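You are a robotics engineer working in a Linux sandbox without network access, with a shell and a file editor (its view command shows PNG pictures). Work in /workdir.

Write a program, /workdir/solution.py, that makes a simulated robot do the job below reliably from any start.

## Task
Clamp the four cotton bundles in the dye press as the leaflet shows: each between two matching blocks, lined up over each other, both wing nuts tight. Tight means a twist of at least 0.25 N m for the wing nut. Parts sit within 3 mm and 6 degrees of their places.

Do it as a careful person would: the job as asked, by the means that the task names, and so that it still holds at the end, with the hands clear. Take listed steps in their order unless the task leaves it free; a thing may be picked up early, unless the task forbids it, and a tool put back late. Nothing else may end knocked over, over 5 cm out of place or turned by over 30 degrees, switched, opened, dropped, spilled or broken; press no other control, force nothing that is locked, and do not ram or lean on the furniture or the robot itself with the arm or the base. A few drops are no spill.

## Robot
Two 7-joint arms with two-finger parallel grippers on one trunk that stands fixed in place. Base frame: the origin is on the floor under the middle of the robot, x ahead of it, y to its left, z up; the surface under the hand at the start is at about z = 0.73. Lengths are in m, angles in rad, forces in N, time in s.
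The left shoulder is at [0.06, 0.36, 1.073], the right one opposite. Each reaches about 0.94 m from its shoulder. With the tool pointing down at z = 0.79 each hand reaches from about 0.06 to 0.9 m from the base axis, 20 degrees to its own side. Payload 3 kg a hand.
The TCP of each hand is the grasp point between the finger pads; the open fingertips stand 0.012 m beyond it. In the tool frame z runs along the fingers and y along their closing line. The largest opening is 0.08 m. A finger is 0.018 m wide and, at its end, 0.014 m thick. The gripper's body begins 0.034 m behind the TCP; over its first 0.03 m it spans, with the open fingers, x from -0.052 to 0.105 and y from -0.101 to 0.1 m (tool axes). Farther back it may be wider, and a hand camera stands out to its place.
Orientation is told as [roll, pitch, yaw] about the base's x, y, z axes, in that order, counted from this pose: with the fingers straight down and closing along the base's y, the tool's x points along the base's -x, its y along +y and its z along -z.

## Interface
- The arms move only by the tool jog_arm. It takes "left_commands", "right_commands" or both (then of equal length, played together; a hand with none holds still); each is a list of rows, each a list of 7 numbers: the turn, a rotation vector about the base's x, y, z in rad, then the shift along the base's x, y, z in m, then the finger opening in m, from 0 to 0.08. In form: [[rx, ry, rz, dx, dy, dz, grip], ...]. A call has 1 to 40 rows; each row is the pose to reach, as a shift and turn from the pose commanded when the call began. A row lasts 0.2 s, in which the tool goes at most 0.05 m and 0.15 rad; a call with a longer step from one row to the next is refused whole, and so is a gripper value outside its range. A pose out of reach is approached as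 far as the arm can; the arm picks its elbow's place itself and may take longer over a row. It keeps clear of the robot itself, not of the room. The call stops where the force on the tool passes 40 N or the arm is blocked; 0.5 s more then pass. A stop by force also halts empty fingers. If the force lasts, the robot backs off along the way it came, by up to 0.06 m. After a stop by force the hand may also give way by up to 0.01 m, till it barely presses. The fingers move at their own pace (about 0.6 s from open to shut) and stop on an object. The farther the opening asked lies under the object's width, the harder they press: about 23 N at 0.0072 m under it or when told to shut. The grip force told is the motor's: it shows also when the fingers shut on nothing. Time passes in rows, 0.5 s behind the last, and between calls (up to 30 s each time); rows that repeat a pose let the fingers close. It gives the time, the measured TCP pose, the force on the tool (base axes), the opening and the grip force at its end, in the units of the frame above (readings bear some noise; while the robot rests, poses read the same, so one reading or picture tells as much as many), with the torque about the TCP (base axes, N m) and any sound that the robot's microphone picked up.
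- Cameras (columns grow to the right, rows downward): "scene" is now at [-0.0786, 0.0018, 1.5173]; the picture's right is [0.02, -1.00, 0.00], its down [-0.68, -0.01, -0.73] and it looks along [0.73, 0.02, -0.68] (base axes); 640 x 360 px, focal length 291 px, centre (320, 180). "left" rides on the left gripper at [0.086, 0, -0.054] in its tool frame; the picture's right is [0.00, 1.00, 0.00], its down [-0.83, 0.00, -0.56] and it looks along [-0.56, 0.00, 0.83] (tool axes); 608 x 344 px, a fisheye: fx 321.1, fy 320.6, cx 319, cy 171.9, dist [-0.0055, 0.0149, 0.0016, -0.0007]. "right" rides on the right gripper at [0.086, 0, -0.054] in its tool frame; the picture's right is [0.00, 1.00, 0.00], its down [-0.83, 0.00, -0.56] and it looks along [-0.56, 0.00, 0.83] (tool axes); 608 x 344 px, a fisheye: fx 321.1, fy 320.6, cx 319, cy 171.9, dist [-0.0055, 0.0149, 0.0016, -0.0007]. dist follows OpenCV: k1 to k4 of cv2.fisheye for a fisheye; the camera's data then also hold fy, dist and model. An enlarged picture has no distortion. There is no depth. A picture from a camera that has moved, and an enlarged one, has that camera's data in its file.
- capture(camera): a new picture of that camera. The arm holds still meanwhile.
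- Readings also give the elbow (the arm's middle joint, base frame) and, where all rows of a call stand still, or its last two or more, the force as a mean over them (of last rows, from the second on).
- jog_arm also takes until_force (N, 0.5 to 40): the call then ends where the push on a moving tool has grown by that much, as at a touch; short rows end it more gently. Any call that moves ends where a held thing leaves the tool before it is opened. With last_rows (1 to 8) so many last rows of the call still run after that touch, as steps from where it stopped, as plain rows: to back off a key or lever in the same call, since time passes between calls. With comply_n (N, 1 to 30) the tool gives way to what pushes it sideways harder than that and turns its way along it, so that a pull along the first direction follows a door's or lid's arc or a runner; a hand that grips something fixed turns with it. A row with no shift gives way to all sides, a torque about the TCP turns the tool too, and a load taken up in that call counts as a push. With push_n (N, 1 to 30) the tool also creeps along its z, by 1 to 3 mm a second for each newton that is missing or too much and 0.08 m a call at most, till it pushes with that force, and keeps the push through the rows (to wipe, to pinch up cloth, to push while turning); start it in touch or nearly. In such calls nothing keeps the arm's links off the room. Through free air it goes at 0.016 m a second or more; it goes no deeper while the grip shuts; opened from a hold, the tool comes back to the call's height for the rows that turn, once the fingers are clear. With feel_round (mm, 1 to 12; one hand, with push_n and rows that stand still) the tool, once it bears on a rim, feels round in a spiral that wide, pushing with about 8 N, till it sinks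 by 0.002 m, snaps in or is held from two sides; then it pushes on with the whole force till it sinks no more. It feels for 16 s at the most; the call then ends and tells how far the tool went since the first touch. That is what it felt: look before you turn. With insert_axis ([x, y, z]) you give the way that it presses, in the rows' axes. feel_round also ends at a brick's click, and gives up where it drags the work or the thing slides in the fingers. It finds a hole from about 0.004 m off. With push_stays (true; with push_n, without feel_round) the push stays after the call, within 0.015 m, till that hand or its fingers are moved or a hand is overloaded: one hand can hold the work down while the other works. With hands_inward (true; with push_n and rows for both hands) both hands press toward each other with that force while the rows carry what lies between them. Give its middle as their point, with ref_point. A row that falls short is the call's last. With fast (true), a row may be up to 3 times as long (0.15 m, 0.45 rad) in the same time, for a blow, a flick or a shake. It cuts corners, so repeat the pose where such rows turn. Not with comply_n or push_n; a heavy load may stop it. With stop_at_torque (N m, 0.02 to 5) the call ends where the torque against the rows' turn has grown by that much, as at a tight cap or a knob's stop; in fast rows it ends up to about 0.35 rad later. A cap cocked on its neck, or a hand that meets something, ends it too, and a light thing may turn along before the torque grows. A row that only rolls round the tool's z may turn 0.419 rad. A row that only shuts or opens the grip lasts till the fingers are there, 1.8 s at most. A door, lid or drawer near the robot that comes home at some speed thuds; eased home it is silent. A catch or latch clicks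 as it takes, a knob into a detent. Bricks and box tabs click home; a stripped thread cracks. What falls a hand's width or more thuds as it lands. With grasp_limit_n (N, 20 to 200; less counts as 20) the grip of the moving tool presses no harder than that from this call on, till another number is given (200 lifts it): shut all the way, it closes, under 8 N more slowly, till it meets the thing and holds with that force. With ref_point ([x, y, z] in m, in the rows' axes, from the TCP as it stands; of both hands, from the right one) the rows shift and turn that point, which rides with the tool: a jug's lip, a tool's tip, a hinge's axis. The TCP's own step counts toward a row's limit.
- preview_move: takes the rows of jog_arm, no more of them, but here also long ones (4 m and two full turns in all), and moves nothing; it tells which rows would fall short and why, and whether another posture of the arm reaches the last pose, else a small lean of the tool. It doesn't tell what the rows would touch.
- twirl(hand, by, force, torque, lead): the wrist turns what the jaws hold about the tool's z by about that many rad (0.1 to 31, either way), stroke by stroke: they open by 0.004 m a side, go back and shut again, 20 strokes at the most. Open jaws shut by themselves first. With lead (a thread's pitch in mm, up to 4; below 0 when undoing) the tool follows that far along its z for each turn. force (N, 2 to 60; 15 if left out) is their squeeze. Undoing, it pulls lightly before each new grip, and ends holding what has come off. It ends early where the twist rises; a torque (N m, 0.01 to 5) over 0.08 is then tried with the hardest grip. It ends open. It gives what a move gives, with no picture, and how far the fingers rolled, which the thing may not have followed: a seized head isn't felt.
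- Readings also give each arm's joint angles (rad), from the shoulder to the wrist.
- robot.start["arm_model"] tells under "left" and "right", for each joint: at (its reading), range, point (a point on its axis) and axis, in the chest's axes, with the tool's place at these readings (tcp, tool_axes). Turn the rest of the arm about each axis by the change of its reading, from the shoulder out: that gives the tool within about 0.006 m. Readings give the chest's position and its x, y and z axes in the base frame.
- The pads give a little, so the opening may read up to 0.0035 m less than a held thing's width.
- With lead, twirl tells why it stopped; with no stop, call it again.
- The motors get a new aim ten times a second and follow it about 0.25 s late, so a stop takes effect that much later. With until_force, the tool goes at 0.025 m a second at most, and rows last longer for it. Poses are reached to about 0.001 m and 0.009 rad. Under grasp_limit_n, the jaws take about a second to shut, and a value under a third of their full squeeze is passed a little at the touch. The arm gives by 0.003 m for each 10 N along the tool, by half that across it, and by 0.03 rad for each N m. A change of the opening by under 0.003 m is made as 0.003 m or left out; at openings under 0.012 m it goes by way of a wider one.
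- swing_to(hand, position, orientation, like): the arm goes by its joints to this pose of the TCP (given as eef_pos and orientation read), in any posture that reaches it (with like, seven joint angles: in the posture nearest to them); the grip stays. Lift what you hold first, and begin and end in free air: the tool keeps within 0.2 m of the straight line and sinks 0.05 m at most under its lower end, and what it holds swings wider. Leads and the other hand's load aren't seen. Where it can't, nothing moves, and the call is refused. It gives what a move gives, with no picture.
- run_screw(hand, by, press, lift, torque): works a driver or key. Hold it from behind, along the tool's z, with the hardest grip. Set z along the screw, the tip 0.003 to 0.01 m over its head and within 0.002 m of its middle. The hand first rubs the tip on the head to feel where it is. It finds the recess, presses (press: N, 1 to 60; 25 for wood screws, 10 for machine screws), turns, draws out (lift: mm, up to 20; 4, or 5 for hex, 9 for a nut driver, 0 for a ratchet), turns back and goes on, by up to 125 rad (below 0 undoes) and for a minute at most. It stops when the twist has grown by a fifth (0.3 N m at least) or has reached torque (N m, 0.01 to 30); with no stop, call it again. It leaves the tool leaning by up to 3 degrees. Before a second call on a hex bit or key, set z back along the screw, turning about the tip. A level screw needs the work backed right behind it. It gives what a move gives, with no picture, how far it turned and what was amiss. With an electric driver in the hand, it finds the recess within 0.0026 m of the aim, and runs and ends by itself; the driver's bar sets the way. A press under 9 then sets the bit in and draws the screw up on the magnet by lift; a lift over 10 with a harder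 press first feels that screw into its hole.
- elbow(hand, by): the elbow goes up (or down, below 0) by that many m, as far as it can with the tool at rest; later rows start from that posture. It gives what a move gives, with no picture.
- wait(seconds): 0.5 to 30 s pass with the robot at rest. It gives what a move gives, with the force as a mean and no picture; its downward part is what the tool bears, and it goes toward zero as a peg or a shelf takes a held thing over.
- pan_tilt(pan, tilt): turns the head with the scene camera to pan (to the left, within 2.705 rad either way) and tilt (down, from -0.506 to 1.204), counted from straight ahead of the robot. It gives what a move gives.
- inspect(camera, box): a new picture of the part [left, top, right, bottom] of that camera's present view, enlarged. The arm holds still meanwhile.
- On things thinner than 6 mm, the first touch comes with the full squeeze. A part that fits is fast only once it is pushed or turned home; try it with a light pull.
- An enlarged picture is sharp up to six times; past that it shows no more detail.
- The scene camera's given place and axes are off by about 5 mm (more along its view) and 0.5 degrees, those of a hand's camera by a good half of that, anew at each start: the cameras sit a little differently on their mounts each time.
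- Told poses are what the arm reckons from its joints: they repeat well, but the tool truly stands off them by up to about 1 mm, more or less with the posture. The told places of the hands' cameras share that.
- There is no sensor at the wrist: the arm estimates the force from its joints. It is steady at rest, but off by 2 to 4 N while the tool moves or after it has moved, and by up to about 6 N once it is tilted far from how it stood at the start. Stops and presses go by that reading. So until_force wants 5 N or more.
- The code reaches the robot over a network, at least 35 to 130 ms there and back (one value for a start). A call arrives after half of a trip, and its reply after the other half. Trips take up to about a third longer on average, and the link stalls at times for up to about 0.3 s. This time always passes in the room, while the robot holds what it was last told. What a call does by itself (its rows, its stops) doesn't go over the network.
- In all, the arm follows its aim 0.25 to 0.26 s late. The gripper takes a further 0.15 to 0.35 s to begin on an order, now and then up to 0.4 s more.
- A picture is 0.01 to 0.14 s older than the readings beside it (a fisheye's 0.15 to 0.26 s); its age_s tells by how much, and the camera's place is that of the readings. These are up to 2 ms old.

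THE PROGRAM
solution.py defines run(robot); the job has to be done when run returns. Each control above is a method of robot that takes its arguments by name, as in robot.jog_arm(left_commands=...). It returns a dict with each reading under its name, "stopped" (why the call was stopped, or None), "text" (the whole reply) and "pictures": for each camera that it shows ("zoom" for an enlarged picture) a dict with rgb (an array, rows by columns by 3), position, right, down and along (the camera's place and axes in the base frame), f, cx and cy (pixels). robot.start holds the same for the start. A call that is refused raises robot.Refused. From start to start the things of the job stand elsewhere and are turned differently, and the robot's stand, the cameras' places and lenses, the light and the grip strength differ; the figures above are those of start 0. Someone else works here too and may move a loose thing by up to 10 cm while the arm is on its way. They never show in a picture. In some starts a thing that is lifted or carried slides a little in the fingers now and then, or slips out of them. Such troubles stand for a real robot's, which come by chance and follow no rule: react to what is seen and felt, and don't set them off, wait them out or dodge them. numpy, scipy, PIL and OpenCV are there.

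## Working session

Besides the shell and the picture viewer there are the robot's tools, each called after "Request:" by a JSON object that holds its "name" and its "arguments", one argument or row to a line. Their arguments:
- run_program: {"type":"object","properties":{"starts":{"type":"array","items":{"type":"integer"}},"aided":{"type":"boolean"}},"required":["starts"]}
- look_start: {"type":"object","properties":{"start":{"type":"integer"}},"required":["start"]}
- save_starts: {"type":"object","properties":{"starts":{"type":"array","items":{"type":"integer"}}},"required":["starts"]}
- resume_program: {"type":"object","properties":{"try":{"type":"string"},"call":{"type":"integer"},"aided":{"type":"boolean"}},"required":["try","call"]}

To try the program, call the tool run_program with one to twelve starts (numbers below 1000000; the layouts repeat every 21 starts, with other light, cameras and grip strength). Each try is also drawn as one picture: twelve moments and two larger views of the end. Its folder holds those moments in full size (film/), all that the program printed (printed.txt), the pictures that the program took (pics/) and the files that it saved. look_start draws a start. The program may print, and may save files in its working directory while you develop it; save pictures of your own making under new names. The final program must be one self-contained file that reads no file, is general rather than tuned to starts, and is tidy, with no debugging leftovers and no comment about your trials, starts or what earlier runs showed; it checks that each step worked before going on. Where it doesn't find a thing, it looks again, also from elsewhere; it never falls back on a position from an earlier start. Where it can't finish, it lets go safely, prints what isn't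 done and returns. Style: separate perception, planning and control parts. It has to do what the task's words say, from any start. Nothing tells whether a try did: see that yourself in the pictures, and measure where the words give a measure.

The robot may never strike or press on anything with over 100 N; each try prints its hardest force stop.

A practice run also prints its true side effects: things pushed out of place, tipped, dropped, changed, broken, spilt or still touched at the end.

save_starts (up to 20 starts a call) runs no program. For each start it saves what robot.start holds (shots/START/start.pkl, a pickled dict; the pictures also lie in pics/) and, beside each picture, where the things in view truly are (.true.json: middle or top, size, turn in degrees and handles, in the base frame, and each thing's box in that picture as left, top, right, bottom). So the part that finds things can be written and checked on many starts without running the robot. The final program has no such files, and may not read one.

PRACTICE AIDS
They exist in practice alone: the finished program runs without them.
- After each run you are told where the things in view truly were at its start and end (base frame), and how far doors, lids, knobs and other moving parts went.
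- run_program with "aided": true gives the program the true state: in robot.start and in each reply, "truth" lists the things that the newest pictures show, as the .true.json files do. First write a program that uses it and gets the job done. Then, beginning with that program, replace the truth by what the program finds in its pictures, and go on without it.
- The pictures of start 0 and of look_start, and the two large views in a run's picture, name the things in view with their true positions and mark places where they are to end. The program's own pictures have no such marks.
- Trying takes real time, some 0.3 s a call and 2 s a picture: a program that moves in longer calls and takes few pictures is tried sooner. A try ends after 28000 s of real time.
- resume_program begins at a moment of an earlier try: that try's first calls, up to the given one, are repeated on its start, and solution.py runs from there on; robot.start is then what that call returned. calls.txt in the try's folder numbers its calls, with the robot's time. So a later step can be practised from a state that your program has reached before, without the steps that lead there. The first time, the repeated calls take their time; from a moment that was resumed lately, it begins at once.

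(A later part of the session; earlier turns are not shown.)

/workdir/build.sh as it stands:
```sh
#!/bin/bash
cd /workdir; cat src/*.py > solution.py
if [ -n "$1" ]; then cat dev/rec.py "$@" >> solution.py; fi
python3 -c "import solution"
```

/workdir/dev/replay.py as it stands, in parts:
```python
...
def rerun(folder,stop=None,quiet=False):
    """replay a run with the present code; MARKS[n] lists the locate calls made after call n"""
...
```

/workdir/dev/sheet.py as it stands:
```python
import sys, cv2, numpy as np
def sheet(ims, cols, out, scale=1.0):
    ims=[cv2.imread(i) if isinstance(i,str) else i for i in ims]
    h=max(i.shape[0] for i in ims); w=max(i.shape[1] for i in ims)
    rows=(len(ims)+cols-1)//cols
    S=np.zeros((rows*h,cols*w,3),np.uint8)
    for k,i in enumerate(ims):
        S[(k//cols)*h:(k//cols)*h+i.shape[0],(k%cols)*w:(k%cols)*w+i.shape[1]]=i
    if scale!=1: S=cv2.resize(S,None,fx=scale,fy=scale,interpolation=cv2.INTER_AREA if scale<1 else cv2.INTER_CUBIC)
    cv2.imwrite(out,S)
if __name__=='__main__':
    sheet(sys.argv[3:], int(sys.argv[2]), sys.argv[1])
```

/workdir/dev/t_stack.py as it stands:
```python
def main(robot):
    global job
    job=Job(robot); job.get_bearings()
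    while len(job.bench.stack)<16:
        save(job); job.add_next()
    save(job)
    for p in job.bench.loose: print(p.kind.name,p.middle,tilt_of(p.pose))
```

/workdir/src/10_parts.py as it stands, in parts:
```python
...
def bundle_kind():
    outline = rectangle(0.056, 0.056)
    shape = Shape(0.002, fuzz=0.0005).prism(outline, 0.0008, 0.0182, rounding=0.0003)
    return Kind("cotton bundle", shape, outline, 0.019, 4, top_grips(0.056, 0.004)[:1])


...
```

View /tmp/s.png

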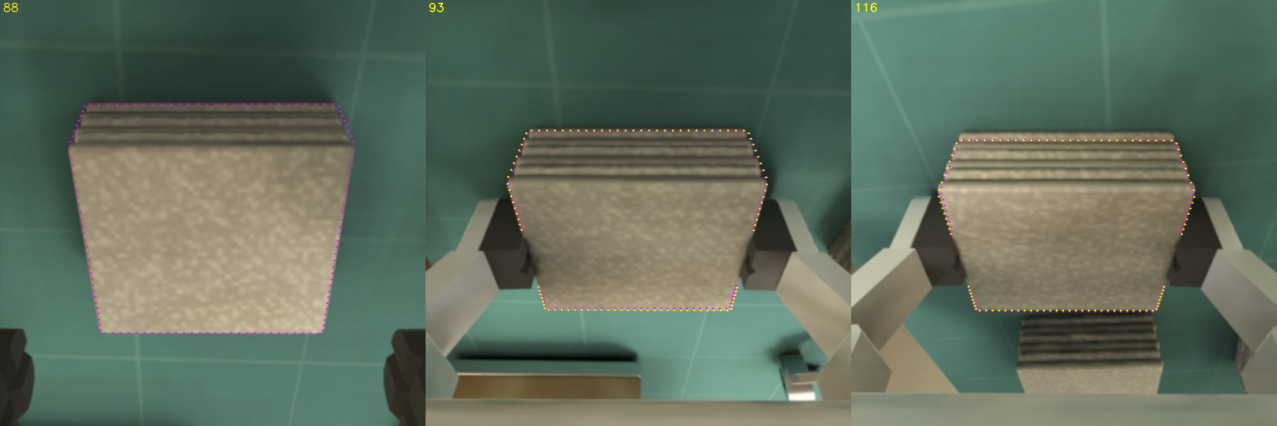

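```bash
cd /workdir && sed -i 's/prism(outline, 0.0008, 0.0182, rounding=0.0003)/prism(outline, 0, 0.0184, rounding=0.0003)/' src/10_parts.py && ./build.sh dev/t_stack.py; python3 -c "
import sys; sys.path.insert(0,'/workdir/dev')
from replay import *
rerun('runs/014_start8')" | tail -17 | grep "seen\|held"
```

```text
88 seen 1.00/130 [-0.4 0.0 -0.0] [-0.0 0.0 0.4]
93 seen 1.00/107 [-0.3 0.4 0.0] [0.0 0.0 -0.1]
93 seen 1.00/106 [-0.1 -0.4 0.4] [-0.3 0.4 0.2]
98 held 0.97/106 [-0.0 -0.5 0.0] [0.3 0.2 0.0]
101 held 1.00/106 [-0.0 -0.3 0.0] [0.2 0.2 -0.0]
107 seen 1.00/130 [0.0 -0.1 0.6] [-0.7 0.1 0.1]
111 seen 1.00/130 [-0.5 -0.3 -0.0] [0.0 -0.0 0.2]
116 seen 1.00/107 [-0.3 -0.4 0.0] [-0.0 0.0 -0.0]
116 seen 1.00/106 [0.0 0.4 0.3] [0.2 -0.0 0.0]
```

Request:
{"name": "run_program", "arguments": {
  "starts": [8],
  "aided": true
}}

```text
start 8: the program crashed; ended at 54 s after 48 calls; force stops 0; side effects: none; picture: runs/015_start8/film.png
truly, at the start (base frame, m): press base middle [0.717, -0.037, 0.817], turned -89.0 degrees; middle board middle [0.774, 0.264, 0.745], turned -89.0 degrees; clamp bar middle [0.78, -0.336, 0.746], turned -89.0 degrees; triangle block middle [0.588, 0.211, 0.746], turned -89.0 degrees; triangle block middle [0.679, 0.132, 0.746], turned -119.0 degrees; cotton bundle middle [0.585, -0.278, 0.748], turned -95.0 degrees; hexagon block middle [0.673, 0.368, 0.746], turned -64.0 degrees; hexagon block middle [0.584, 0.289, 0.746], turned -94.0 degrees; cotton bundle middle [0.586, -0.378, 0.748], turned -91.0 degrees; round block middle [0.675, 0.212, 0.746], turned -39.0 degrees; round block middle [0.585, 0.133, 0.746], turned -69.0 degrees; cotton bundle middle [0.68, -0.277, 0.748], turned -87.0 degrees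; square block middle [0.583, 0.367, 0.746], turned -14.0 degrees; square block middle [0.674, 0.29, 0.746], turned -44.0 degrees; cotton bundle middle [0.681, -0.377, 0.748], turned -83.0 degrees; thick washer middle [0.538, -0.18, 0.743], turned -136.0 degrees
truly, at the end (base frame, m): press base middle [0.717, -0.037, 0.817], turned -89.0 degrees; middle board middle [0.774, 0.264, 0.745], turned -89.0 degrees; clamp bar middle [0.78, -0.336, 0.746], turned -89.0 degrees; triangle block middle [0.589, 0.212, 0.746], turned -90.0 degrees; triangle block middle [0.679, 0.132, 0.746], turned -119.0 degrees; cotton bundle middle [0.585, -0.278, 0.748], turned -95.0 degrees; hexagon block middle [0.673, 0.368, 0.746], turned -64.0 degrees; hexagon block middle [0.584, 0.289, 0.746], turned -94.0 degrees; cotton bundle middle [0.586, -0.378, 0.748], turned -91.0 degrees; round block middle [0.675, 0.212, 0.746], turned -39.0 degrees; round block middle [0.585, 0.133, 0.746], turned -69.0 degrees; cotton bundle middle [0.68, -0.277, 0.748], turned -87.0 degrees; square block middle [0.583, 0.367, 0.746], turned -14.0 degrees; square block middle [0.674, 0.29, 0.746], turned -44.0 degrees; cotton bundle middle [0.681, -0.377, 0.748], turned -83.0 degrees; thick washer middle [0.538, -0.18, 0.743], turned -136.0 degrees
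39 == 0 triangle block
42 seen 1.00/83 [-0.1 -1.0 -0.0] [-0.0 0.0 -0.6]
45 width -0.8
47 seen 0.98/58 [-0.2 0.4 -0.0] [-0.0 0.0 1.0]
47 seen 0.97/59 [0.1 1.6 -1.3] [1.4 -1.1 -1.5]
Traceback (most recent call last):
  File "solution.py", line 1361, in run
    try: main(Rec(robot))
         ~~~~^^^^^^^^^^^^
  File "solution.py", line 1396, in main
    save(job); job.add_next()
               ~~~~~~~~~~~~^^
  File "solution.py", line 1336, in add_next
    self.mount(best_transfer(parts, [bench.press @ step.pose], bench))
    ~~~~~~~~~~^^^^^^^^^^^^^^^^^^^^^^^^^^^^^^^^^^^^^^^^^^^^^^^^^^^^^^^^
  File "solution.py", line 1295, in mount
    self.take(transfer.part, transfer.take)
    ~~~~~~~~~^^^^^^^^^^^^^^^^^^^^^^^^^^^^^^
  File "solution.py", line 1280, in take
    arm.move(raised(arm.aim, lift), step=0.02)
    ~~~~~~~~^^^^^^^^^^^^^^^^^^^^^^^^^^^^^^^^^^
  File "solution.py", line 1187, in move
    raise Trouble(stopped)
<run_path>.Trouble: stopped in row 4 (right hand): the held thing left the tool; the commanded pose is now the measured one
```

```bash
cd /workdir && cat build.sh && wc -l src/*.py dev/*.py && cat src/00_head.py
```

```text
#!/bin/bash
cd /workdir; cat src/*.py > solution.py
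if [ -n "$1" ]; then cat dev/rec.py "$@" >> solution.py; fi
python3 -c "import solution"
  209 src/00_head.py
  226 src/10_parts.py
  483 src/20_perception.py
  173 src/30_planning.py
  116 src/40_control.py
  133 src/50_job.py
   50 dev/base0.py
   99 dev/core0.py
   53 dev/measure.py
   52 dev/measure2.py
   51 dev/rec.py
   76 dev/replay.py
   12 dev/resid.py
   12 dev/sheet.py
    7 dev/t_stack.py
   11 dev/t_survey.py
   23 dev/v_survey.py
 1786 total
"""Clamp four cotton bundles in the dye press, in the order of its leaflet.

The file has five parts: geometry and the models of the parts, perception (pictures to poses),
planning (poses to grips, paths and places), control (arm moves) and the job that joins them.
Poses are 4 x 4 matrices in the robot's base frame; a part's origin is the middle of its underside.
"""
from dataclasses import dataclass, field, replace
from itertools import product

import cv2
import numpy as np
from numpy.linalg import inv, norm
from scipy.optimize import least_squares
from scipy.spatial.transform import Rotation


class Trouble(Exception):
    """A step didn't go as planned; after a new look it can be tried again."""


# ======================================================================================
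# Geometry
# ======================================================================================

EYE = np.eye(4)
UP = np.array([0.0, 0.0, 1.0])
DOWN = np.diag([-1.0, 1.0, -1.0, 1.0])  # the tool's axes with its fingers down, at yaw 0


def pose(position=(0, 0, 0), yaw=0.0, turn=None):
    """A pose from a position and either a yaw or a rotation vector."""
    result = np.eye(4)
    result[:3, :3] = cv2.Rodrigues(np.array([0, 0, yaw] if turn is None else turn, float))[0]
    result[:3, 3] = position
    return result


def apply(frame, points):
    return np.asarray(points) @ frame[:3, :3].T + frame[:3, 3]


def moved(frame, change):
    """The pose after a shift and a turn about its own origin, both in the outer axes."""
    result = pose(turn=change[3:6]) @ frame
    result[:3, 3] = frame[:3, 3] + change[:3]
    return result


def raised(frame, height):
    return pose(UP * height) @ frame


def at_height(frame, z):
    return raised(frame, z - frame[2, 3])


def turn_of(frame):
    return Rotation.from_matrix(frame[:3, :3]).as_rotvec()


def yaw_of(frame):
    return np.arctan2(frame[1, 0] - frame[0, 1], frame[0, 0] + frame[1, 1])


def tilt_of(frame):
    return np.arccos(np.clip(frame[2, 2], -1, 1))


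def levelled(frame):
    return pose(frame[:3, 3], yaw_of(frame))


def wrap(angle, period=2 * np.pi):
    return (angle + period / 2) % period - period / 2


def unit(vectors):
    return vectors / np.maximum(norm(vectors, axis=-1, keepdims=True), 1e-12)


def heading(angle):
    return np.stack([np.cos(angle), np.sin(angle)], -1)


def rectangle(length, width):
    return np.array([[1, -1], [1, 1], [-1, 1], [-1, -1]]) * [length / 2, width / 2]


def polygon(radius, corners):
    return radius * heading(np.arange(corners) * 2 * np.pi / corners)


def cut_triangle(to_side, to_corner):
    """A triangle with its corners cut off; one cut corner points along y."""
    normals = heading(np.radians(-90 + 60 * np.arange(7)))
    offsets = np.array([to_side, to_corner] * 4)
    return np.array([np.linalg.solve(normals[i:i + 2], offsets[i:i + 2]) for i in range(6)])


def outward(outline):
    """The outer normals of an outline that runs counterclockwise."""
    return unit(np.roll(outline, -1, 0) - outline)[:, ::-1] * [1, -1]


def grown(outline, margin):
    after, before = outward(outline), np.roll(outward(outline), 1, 0)
    return outline + margin * (after + before) / (1 + (after * before).sum(1, keepdims=True))


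def with_z(points, z):
    points = np.asarray(points, float)
    return np.concatenate([points, np.full(points.shape[:-1] + (1,), z)], -1)


def grid(*axes):
    return np.stack(np.meshgrid(*axes, indexing="ij"), -1).reshape(-1, len(axes))


def box_gap(points, half_sizes):
    """Distance of points from a box about the origin; below 0 inside it."""
    over = np.abs(points) - half_sizes
    return norm(np.maximum(over, 0), axis=-1) + np.minimum(over.max(-1), 0)


class Shape:
    """A body made of convex prisms, with sample points along the edges that a camera can see."""

    def __init__(self, step, fuzz=0.0002):
        self.step, self.fuzz = step, fuzz  # between samples; how far real edges stray from them
        self.solids, self.corners = [], []
        self.points, self.tangents = np.zeros((0, 3)), np.zeros((0, 3))
        self.faces, self.sharp = np.zeros((0, 2, 3)), np.zeros(0, bool)

    def edge(self, start, end, faces, sharp=True, frame=EYE):
        count = max(1, round(norm(end - start) / self.step))
        along = (np.arange(count)[:, None] + 0.5) / count
        turn = frame[:3, :3].T
        self.points = np.r_[self.points, apply(frame, start + along * (end - start))]
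        self.tangents = np.r_[self.tangents, [unit(end - start) @ turn] * count]
        self.faces = np.r_[self.faces, [np.array(faces) @ turn] * count]
        self.sharp = np.r_[self.sharp, [sharp] * count]
        return self

    def prism(self, outline, low, high, frame=EYE, edges=True, rounding=0.0):
        """Rounded edges show only against the background, and that much farther in."""
        outline, low, high = grown(outline, -rounding), low + rounding, high - rounding
        under, over, sides = with_z(outline, low), with_z(outline, high), with_z(outward(outline), 0)
        for i in range(len(outline) if edges else 0):
            j = (i + 1) % len(outline)
            self.edge(under[i], under[j], (sides[i], -UP), not rounding, frame)
            self.edge(over[i], over[j], (sides[i], UP), not rounding, frame)
            self.edge(under[j], over[j], (sides[i], sides[j]), not rounding and sides[i] @ sides[j] < 0.85, frame)
        planes = np.r_[np.c_[sides, -(sides * under).sum(1)], [[0, 0, 1, -high], [0, 0, -1, low]]]
        self.solids.append(planes @ inv(frame))
        self.corners.append(apply(frame, np.r_[under, over]))
        return self

    def box(self, x, y, z):
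        """A plain box between the given limits; it only hides and blocks things."""
        outline = rectangle(abs(x[1] - x[0]), abs(y[1] - y[0])) + [np.mean(x), np.mean(y)]
        return self.prism(outline, *z, edges=False)

    def rim(self, outline, z, face=UP):
        corners = with_z(outline, z)
        for start, end in zip(corners, np.roll(corners, -1, 0)):
            self.edge(start, end, (face, face))
        return self

    def join(self, other, frame):
        turn = frame[:3, :3].T
        self.solids += [planes @ inv(frame) for planes in other.solids]
        self.corners += [apply(frame, corners) for corners in other.corners]
        self.points = np.r_[self.points, apply(frame, other.points)]
        self.tangents = np.r_[self.tangents, other.tangents @ turn]
        self.faces, self.sharp = np.r_[self.faces, other.faces @ turn], np.r_[self.sharp, other.sharp]
        return self

    def gap(self, points):
        """A lower bound on how far the nearest of the points is from the body."""
        planes = np.concatenate(self.solids)
        firsts = np.cumsum([0] + [len(solid) for solid in self.solids[:-1]])
        return np.maximum.reduceat(planes[:, :3] @ points.T + planes[:, 3:], firsts).min()

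    def hides(self, points, eye, margin):
        """Which points lie behind the body, grown by that much, as seen from the eye."""
        hidden = np.zeros(len(points), bool)
        for planes in self.solids:
            start = points @ planes[:, :3].T + planes[:, 3] - margin
            end = planes[:, :3] @ eye + planes[:, 3] - margin
            cross = start / np.where(start == end, 1e-12, start - end)
            enter = np.where(start > 0, np.where(end > 0, 2, cross), 0).max(1)
            leave = np.where((start <= 0) & (end > 0), cross, 1).min(1)
            hidden |= enter < leave
        return hidden

    def visible(self, eye):
        """Indices of the edge samples that show from the eye."""
        facing = (self.faces @ (eye - self.points)[:, :, None])[:, :, 0] > 0
        shown = np.flatnonzero(np.where(self.sharp, facing.any(1), facing[:, 0] != facing[:, 1]))
        return shown[~self.hides(self.points[shown], eye, -0.0002)]


def joined(bodies):
    whole = Shape(0)
    for shape, frame in bodies:
        whole.join(shape, frame)
    return whole
```

```bash
cd /workdir && cat src/10_parts.py
```

```text
# ======================================================================================
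# Models of the parts and of the hand
# ======================================================================================

TABLE_Z = 0.73
MAT_THICKNESS = 0.009
MAT_Z = TABLE_Z + MAT_THICKNESS
MAT_SIZE = np.array([0.36, 0.90])

BASE_SIZE = np.array([0.26, 0.09])
BASE_TOP = 0.026
ROD_X, ROD_TOP = 0.108, 0.157
POCKET_X, POCKET_DEPTH, POCKET_PLAY = 0.042, 0.005, 0.0008
THREAD_PITCH = 0.00125
HUB_HEIGHT, HUB_RADIUS = 0.011, 0.0085
WING = np.array([[0.007, 0.0019], [0.0158, 0.0051], [0.0208, 0.019], [0.015, 0.0218], [0.0075, 0.0109]])
WING_TIP = WING[2]
ON_SIDE = pose(turn=(np.pi / 2, 0, 0))
NUT_LYING = pose((0, HUB_HEIGHT, 0.0078)) @ ON_SIDE  # a nut on its side, its hub toward y

HANDS = ("left", "right")
SIDE = {"left": 1, "right": -1}
FINGER_TIP = 0.012
MAX_OPENING = 0.08
CAMERA_AT = np.array([0.086, 0.0, -0.054])


@dataclass(eq=False)
class Grip:
    tool: np.ndarray  # the tool's pose in the part's frame
    width: float


@dataclass(eq=False)
class Kind:
    name: str
    shape: Shape
    outline: np.ndarray
    height: float
    folds: int  # in how many turns about its axis it looks the same
    grips: list

    @property
    def radius(self):
        return norm(self.outline, axis=1).max()

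    @property
    def is_round(self):
        return self.folds > 6

    def turns(self):
        return [pose(yaw=2 * np.pi * k / self.folds) for k in range(self.folds)]


def top_grips(width, tips_at, aside=0.0, back=0.0):
    """The two grips from above across a part's y, the fingertips that far over its underside."""
    return [Grip(pose((0, aside, tips_at + FINGER_TIP), yaw) @ DOWN @ pose((-back, 0, 0)), width)
            for yaw in (0, np.pi)]


def side_grips(width, spot):
    """The two grips across a part's x, at that spot of its axis, for when it lies on its side.

    The first leans toward the part's top, so that a turn of the wrist can stand the part up.
    """
    return [Grip(pose((0, 0, spot)) @ inv(ON_SIDE) @ pose(turn=(lean, 0, 0)) @ pose(yaw=yaw) @ DOWN
                 @ pose((0, 0, -0.0074)), width) for yaw, lean in ((np.pi / 2, 0.2), (-np.pi / 2, -0.2))]


def block_kind(name, outline, folds):
    low, high = outline[:, 1].min(), outline[:, 1].max()
    grips = top_grips(high - low, POCKET_DEPTH + 0.0012, aside=(high + low) / 2)[:1 + folds % 2]
    return Kind(name, Shape(0.002, fuzz=0.00025).prism(outline, 0, 0.014, rounding=0.0002), outline, 0.014, folds, grips)


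def board_kind(name, height, pockets):
    outline = rectangle(0.26, 0.056)
    shape = Shape(0.003).prism(outline, 0, height)
    for rim in pockets + [polygon(0.0047, 12) + [x, 0] for x in (-ROD_X, ROD_X)]:
        shape.rim(rim, height)
    return Kind(name, shape, outline, height, 1 if pockets else 2, top_grips(0.056, 0.002, back=0.010))


def base_kind():
    outline = rectangle(*BASE_SIZE)
    shape = Shape(0.003).prism(outline, 0.008, BASE_TOP - 0.0002).prism(outline, 0, 0.008, edges=False)
    shape.rim(polygon(0.024 + POCKET_PLAY / np.cos(np.pi / 6), 6) + [POCKET_X, 0], BASE_TOP)
    shape.rim(cut_triangle(0.0162 + POCKET_PLAY, 0.024 + POCKET_PLAY) - [POCKET_X, 0], BASE_TOP)
    shape.step = 0.006
    for x in (-ROD_X, ROD_X):
        shape.prism(polygon(0.0039, 12) + [x, 0], BASE_TOP, ROD_TOP - 0.001)
    return Kind("press base", shape, outline, BASE_TOP, 1, [])


def washer_kind():
    outline = polygon(0.013, 40)
    shape = Shape(0.0015).prism(outline, 0, 0.008).rim(polygon(0.0045, 20), 0.008)
    return Kind("washer", shape, outline, 0.008, 24, top_grips(0.026, 0.0015)[:1] + side_grips(0.026, 0.004))


def nut_kind():
    bore = polygon(0.0044, 12)
    shape = Shape(0.0015).prism(polygon(HUB_RADIUS, 28), 0, HUB_HEIGHT)
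    shape.rim(bore, HUB_HEIGHT).rim(bore, 0, -UP)
    for yaw in (0, np.pi):
        shape.prism(WING, -0.0017, 0.0017, pose(yaw=yaw) @ ON_SIDE)
    outline = rectangle(2 * WING_TIP[0], 2 * HUB_RADIUS)
    grips = top_grips(2 * HUB_RADIUS, 0.002)[:1] + side_grips(2 * WING_TIP[0], WING_TIP[1])
    return Kind("wing nut", shape, outline, WING[:, 1].max(), 2, grips)


def bundle_kind():
    outline = rectangle(0.056, 0.056)
    shape = Shape(0.002, fuzz=0.0005).prism(outline, 0, 0.0184, rounding=0.0003)
    return Kind("cotton bundle", shape, outline, 0.019, 4, top_grips(0.056, 0.004)[:1])


TRIANGLE = block_kind("triangle block", cut_triangle(0.0162, 0.024), 3)
HEXAGON = block_kind("hexagon block", polygon(0.024, 6), 6)
SQUARE = block_kind("square block", rectangle(0.038, 0.038), 4)
ROUND = block_kind("round block", polygon(0.021, 48), 24)
BLOCKS = (TRIANGLE, HEXAGON, SQUARE, ROUND)
BOARD = board_kind("middle board", 0.012, [rectangle(*[0.038 + 2 * POCKET_PLAY] * 2) + [POCKET_X, 0],
                                           polygon(0.021 + POCKET_PLAY, 40) - [POCKET_X, 0]])
BAR = board_kind("clamp bar", 0.014, [])
BASE, BUNDLE, WASHER, NUT = base_kind(), bundle_kind(), washer_kind(), nut_kind()
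MAT = Shape(0.01).prism(rectangle(*MAT_SIZE), -MAT_THICKNESS, 0, edges=False).rim(rectangle(*MAT_SIZE), 0)
ROD_TIP = Shape(0.0007).prism(polygon(0.0039, 28), ROD_TOP - 0.012, ROD_TOP - 0.001)
TABLE = Shape(0).box((-1, 1), (-1, 1), (-0.1, -MAT_THICKNESS))
ON_RODS = (BOARD, BAR, WASHER, NUT)


@dataclass(eq=False)
class Part:
    kind: Kind
    pose: np.ndarray

    @property
    def body(self):
        return self.kind.shape, self.pose

    @property
    def middle(self):
        return apply(self.pose, UP * self.kind.height / 2)


@dataclass(eq=False)
class Load(Part):
    """A part in the fingers. Its pose, and the pose that the camera made of it, are in the tool's frame."""
    seeming: np.ndarray = None


def leaflet():
    """The parts in the leaflet's order, each with its place in the frame of the press base."""
    steps, z = [], BASE_TOP
    for blocks, cover in (((TRIANGLE, HEXAGON), BOARD), ((ROUND, SQUARE), BAR)):
        z -= POCKET_DEPTH
        for pair in (blocks, (BUNDLE, BUNDLE), blocks):
            steps += [Part(kind, pose((x, 0, z))) for kind, x in zip(pair, (-POCKET_X, POCKET_X))]
            z += pair[0].height
        steps.append(Part(cover, pose((0, 0, z))))
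        z += cover.height
    for kind in (WASHER, NUT):
        steps += [Part(kind, pose((x, 0, z))) for x in (-ROD_X, ROD_X)]
        z += kind.height
    return steps


@dataclass
class Bench:
    """What is known of the things on the table."""
    mat: np.ndarray = None
    press: np.ndarray = None
    stack: list = field(default_factory=list)     # the parts in the press, in its frame
    loose: list = field(default_factory=list)
    backdrop: list = field(default_factory=list)  # bodies for what stands behind the mat

    @property
    def press_body(self):
        return joined([(BASE.shape, EYE)] + [part.body for part in self.stack]), self.press

    def bodies(self, *without):
        return [self.press_body] + [part.body for part in self.loose if part not in without]

    def surroundings(self, *without):
        return joined([(TABLE, self.mat), (MAT, self.mat)] + self.backdrop + self.bodies(*without))


def finger_boxes(opening):
    """Limits along the tool's x, y and z of boxes that enclose the fingers."""
    sections = (((-0.009, 0.009), (0, 0.0148), (-0.006, FINGER_TIP)),
                ((-0.010, 0.010), (0.007, 0.021), (-0.016, -0.006)),
                ((-0.011, 0.011), (0.007, 0.027), (-0.036, -0.016)))
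    return [(x, side * (opening / 2 + np.array(y)), z) for side in (-1, 1) for x, y, z in sections]


HAND_BOXES = (((-0.023, 0.023), (-0.102, 0.102), (-0.064, -0.034)),   # palm
              ((-0.033, 0.033), (-0.104, 0.104), (-0.105, -0.064)),   # gripper body
              ((-0.054, -0.023), (-0.040, 0.040), (-0.105, -0.034)),  # bracket
              ((0.068, 0.105), (-0.020, 0.020), (-0.100, -0.034)),    # camera
              ((0.020, 0.080), (-0.012, 0.012), (-0.110, -0.062)),    # camera arm
              ((-0.048, 0.090), (-0.050, 0.050), (-0.200, -0.105)))   # wrist


def hand_shape(opening):
    """The parts of the hand that hide things from a camera."""
    shape = Shape(0.001)
    for limits in finger_boxes(opening) + list(HAND_BOXES[:3]):
        shape.box(*limits)
    return shape


def pad_shape(opening):
    """The edges of the finger pads that show in the hand's own camera."""
    shape = Shape(0.001)
    front = [[0.00875, 0.003, 0.0102], [0.00875, 0.0095, 0.0102], [0.00875, 0.0095, -0.00545],
             [0.00875, 0.003, -0.00545]]
    top = [[0.00875, 0.0081, -0.0058], [-0.0076, 0.0079, -0.006], [-0.0076, 0.003, -0.006]]
    for side in (-1, 1):
        for line in (front, top):
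            corners = (np.array(line) + [0, opening / 2, 0]) * [1, side, 1]
            for start, end in zip(corners, corners[1:]):
                shape.edge(start, end, [unit(CAMERA_AT)] * 2)
    return shape
```

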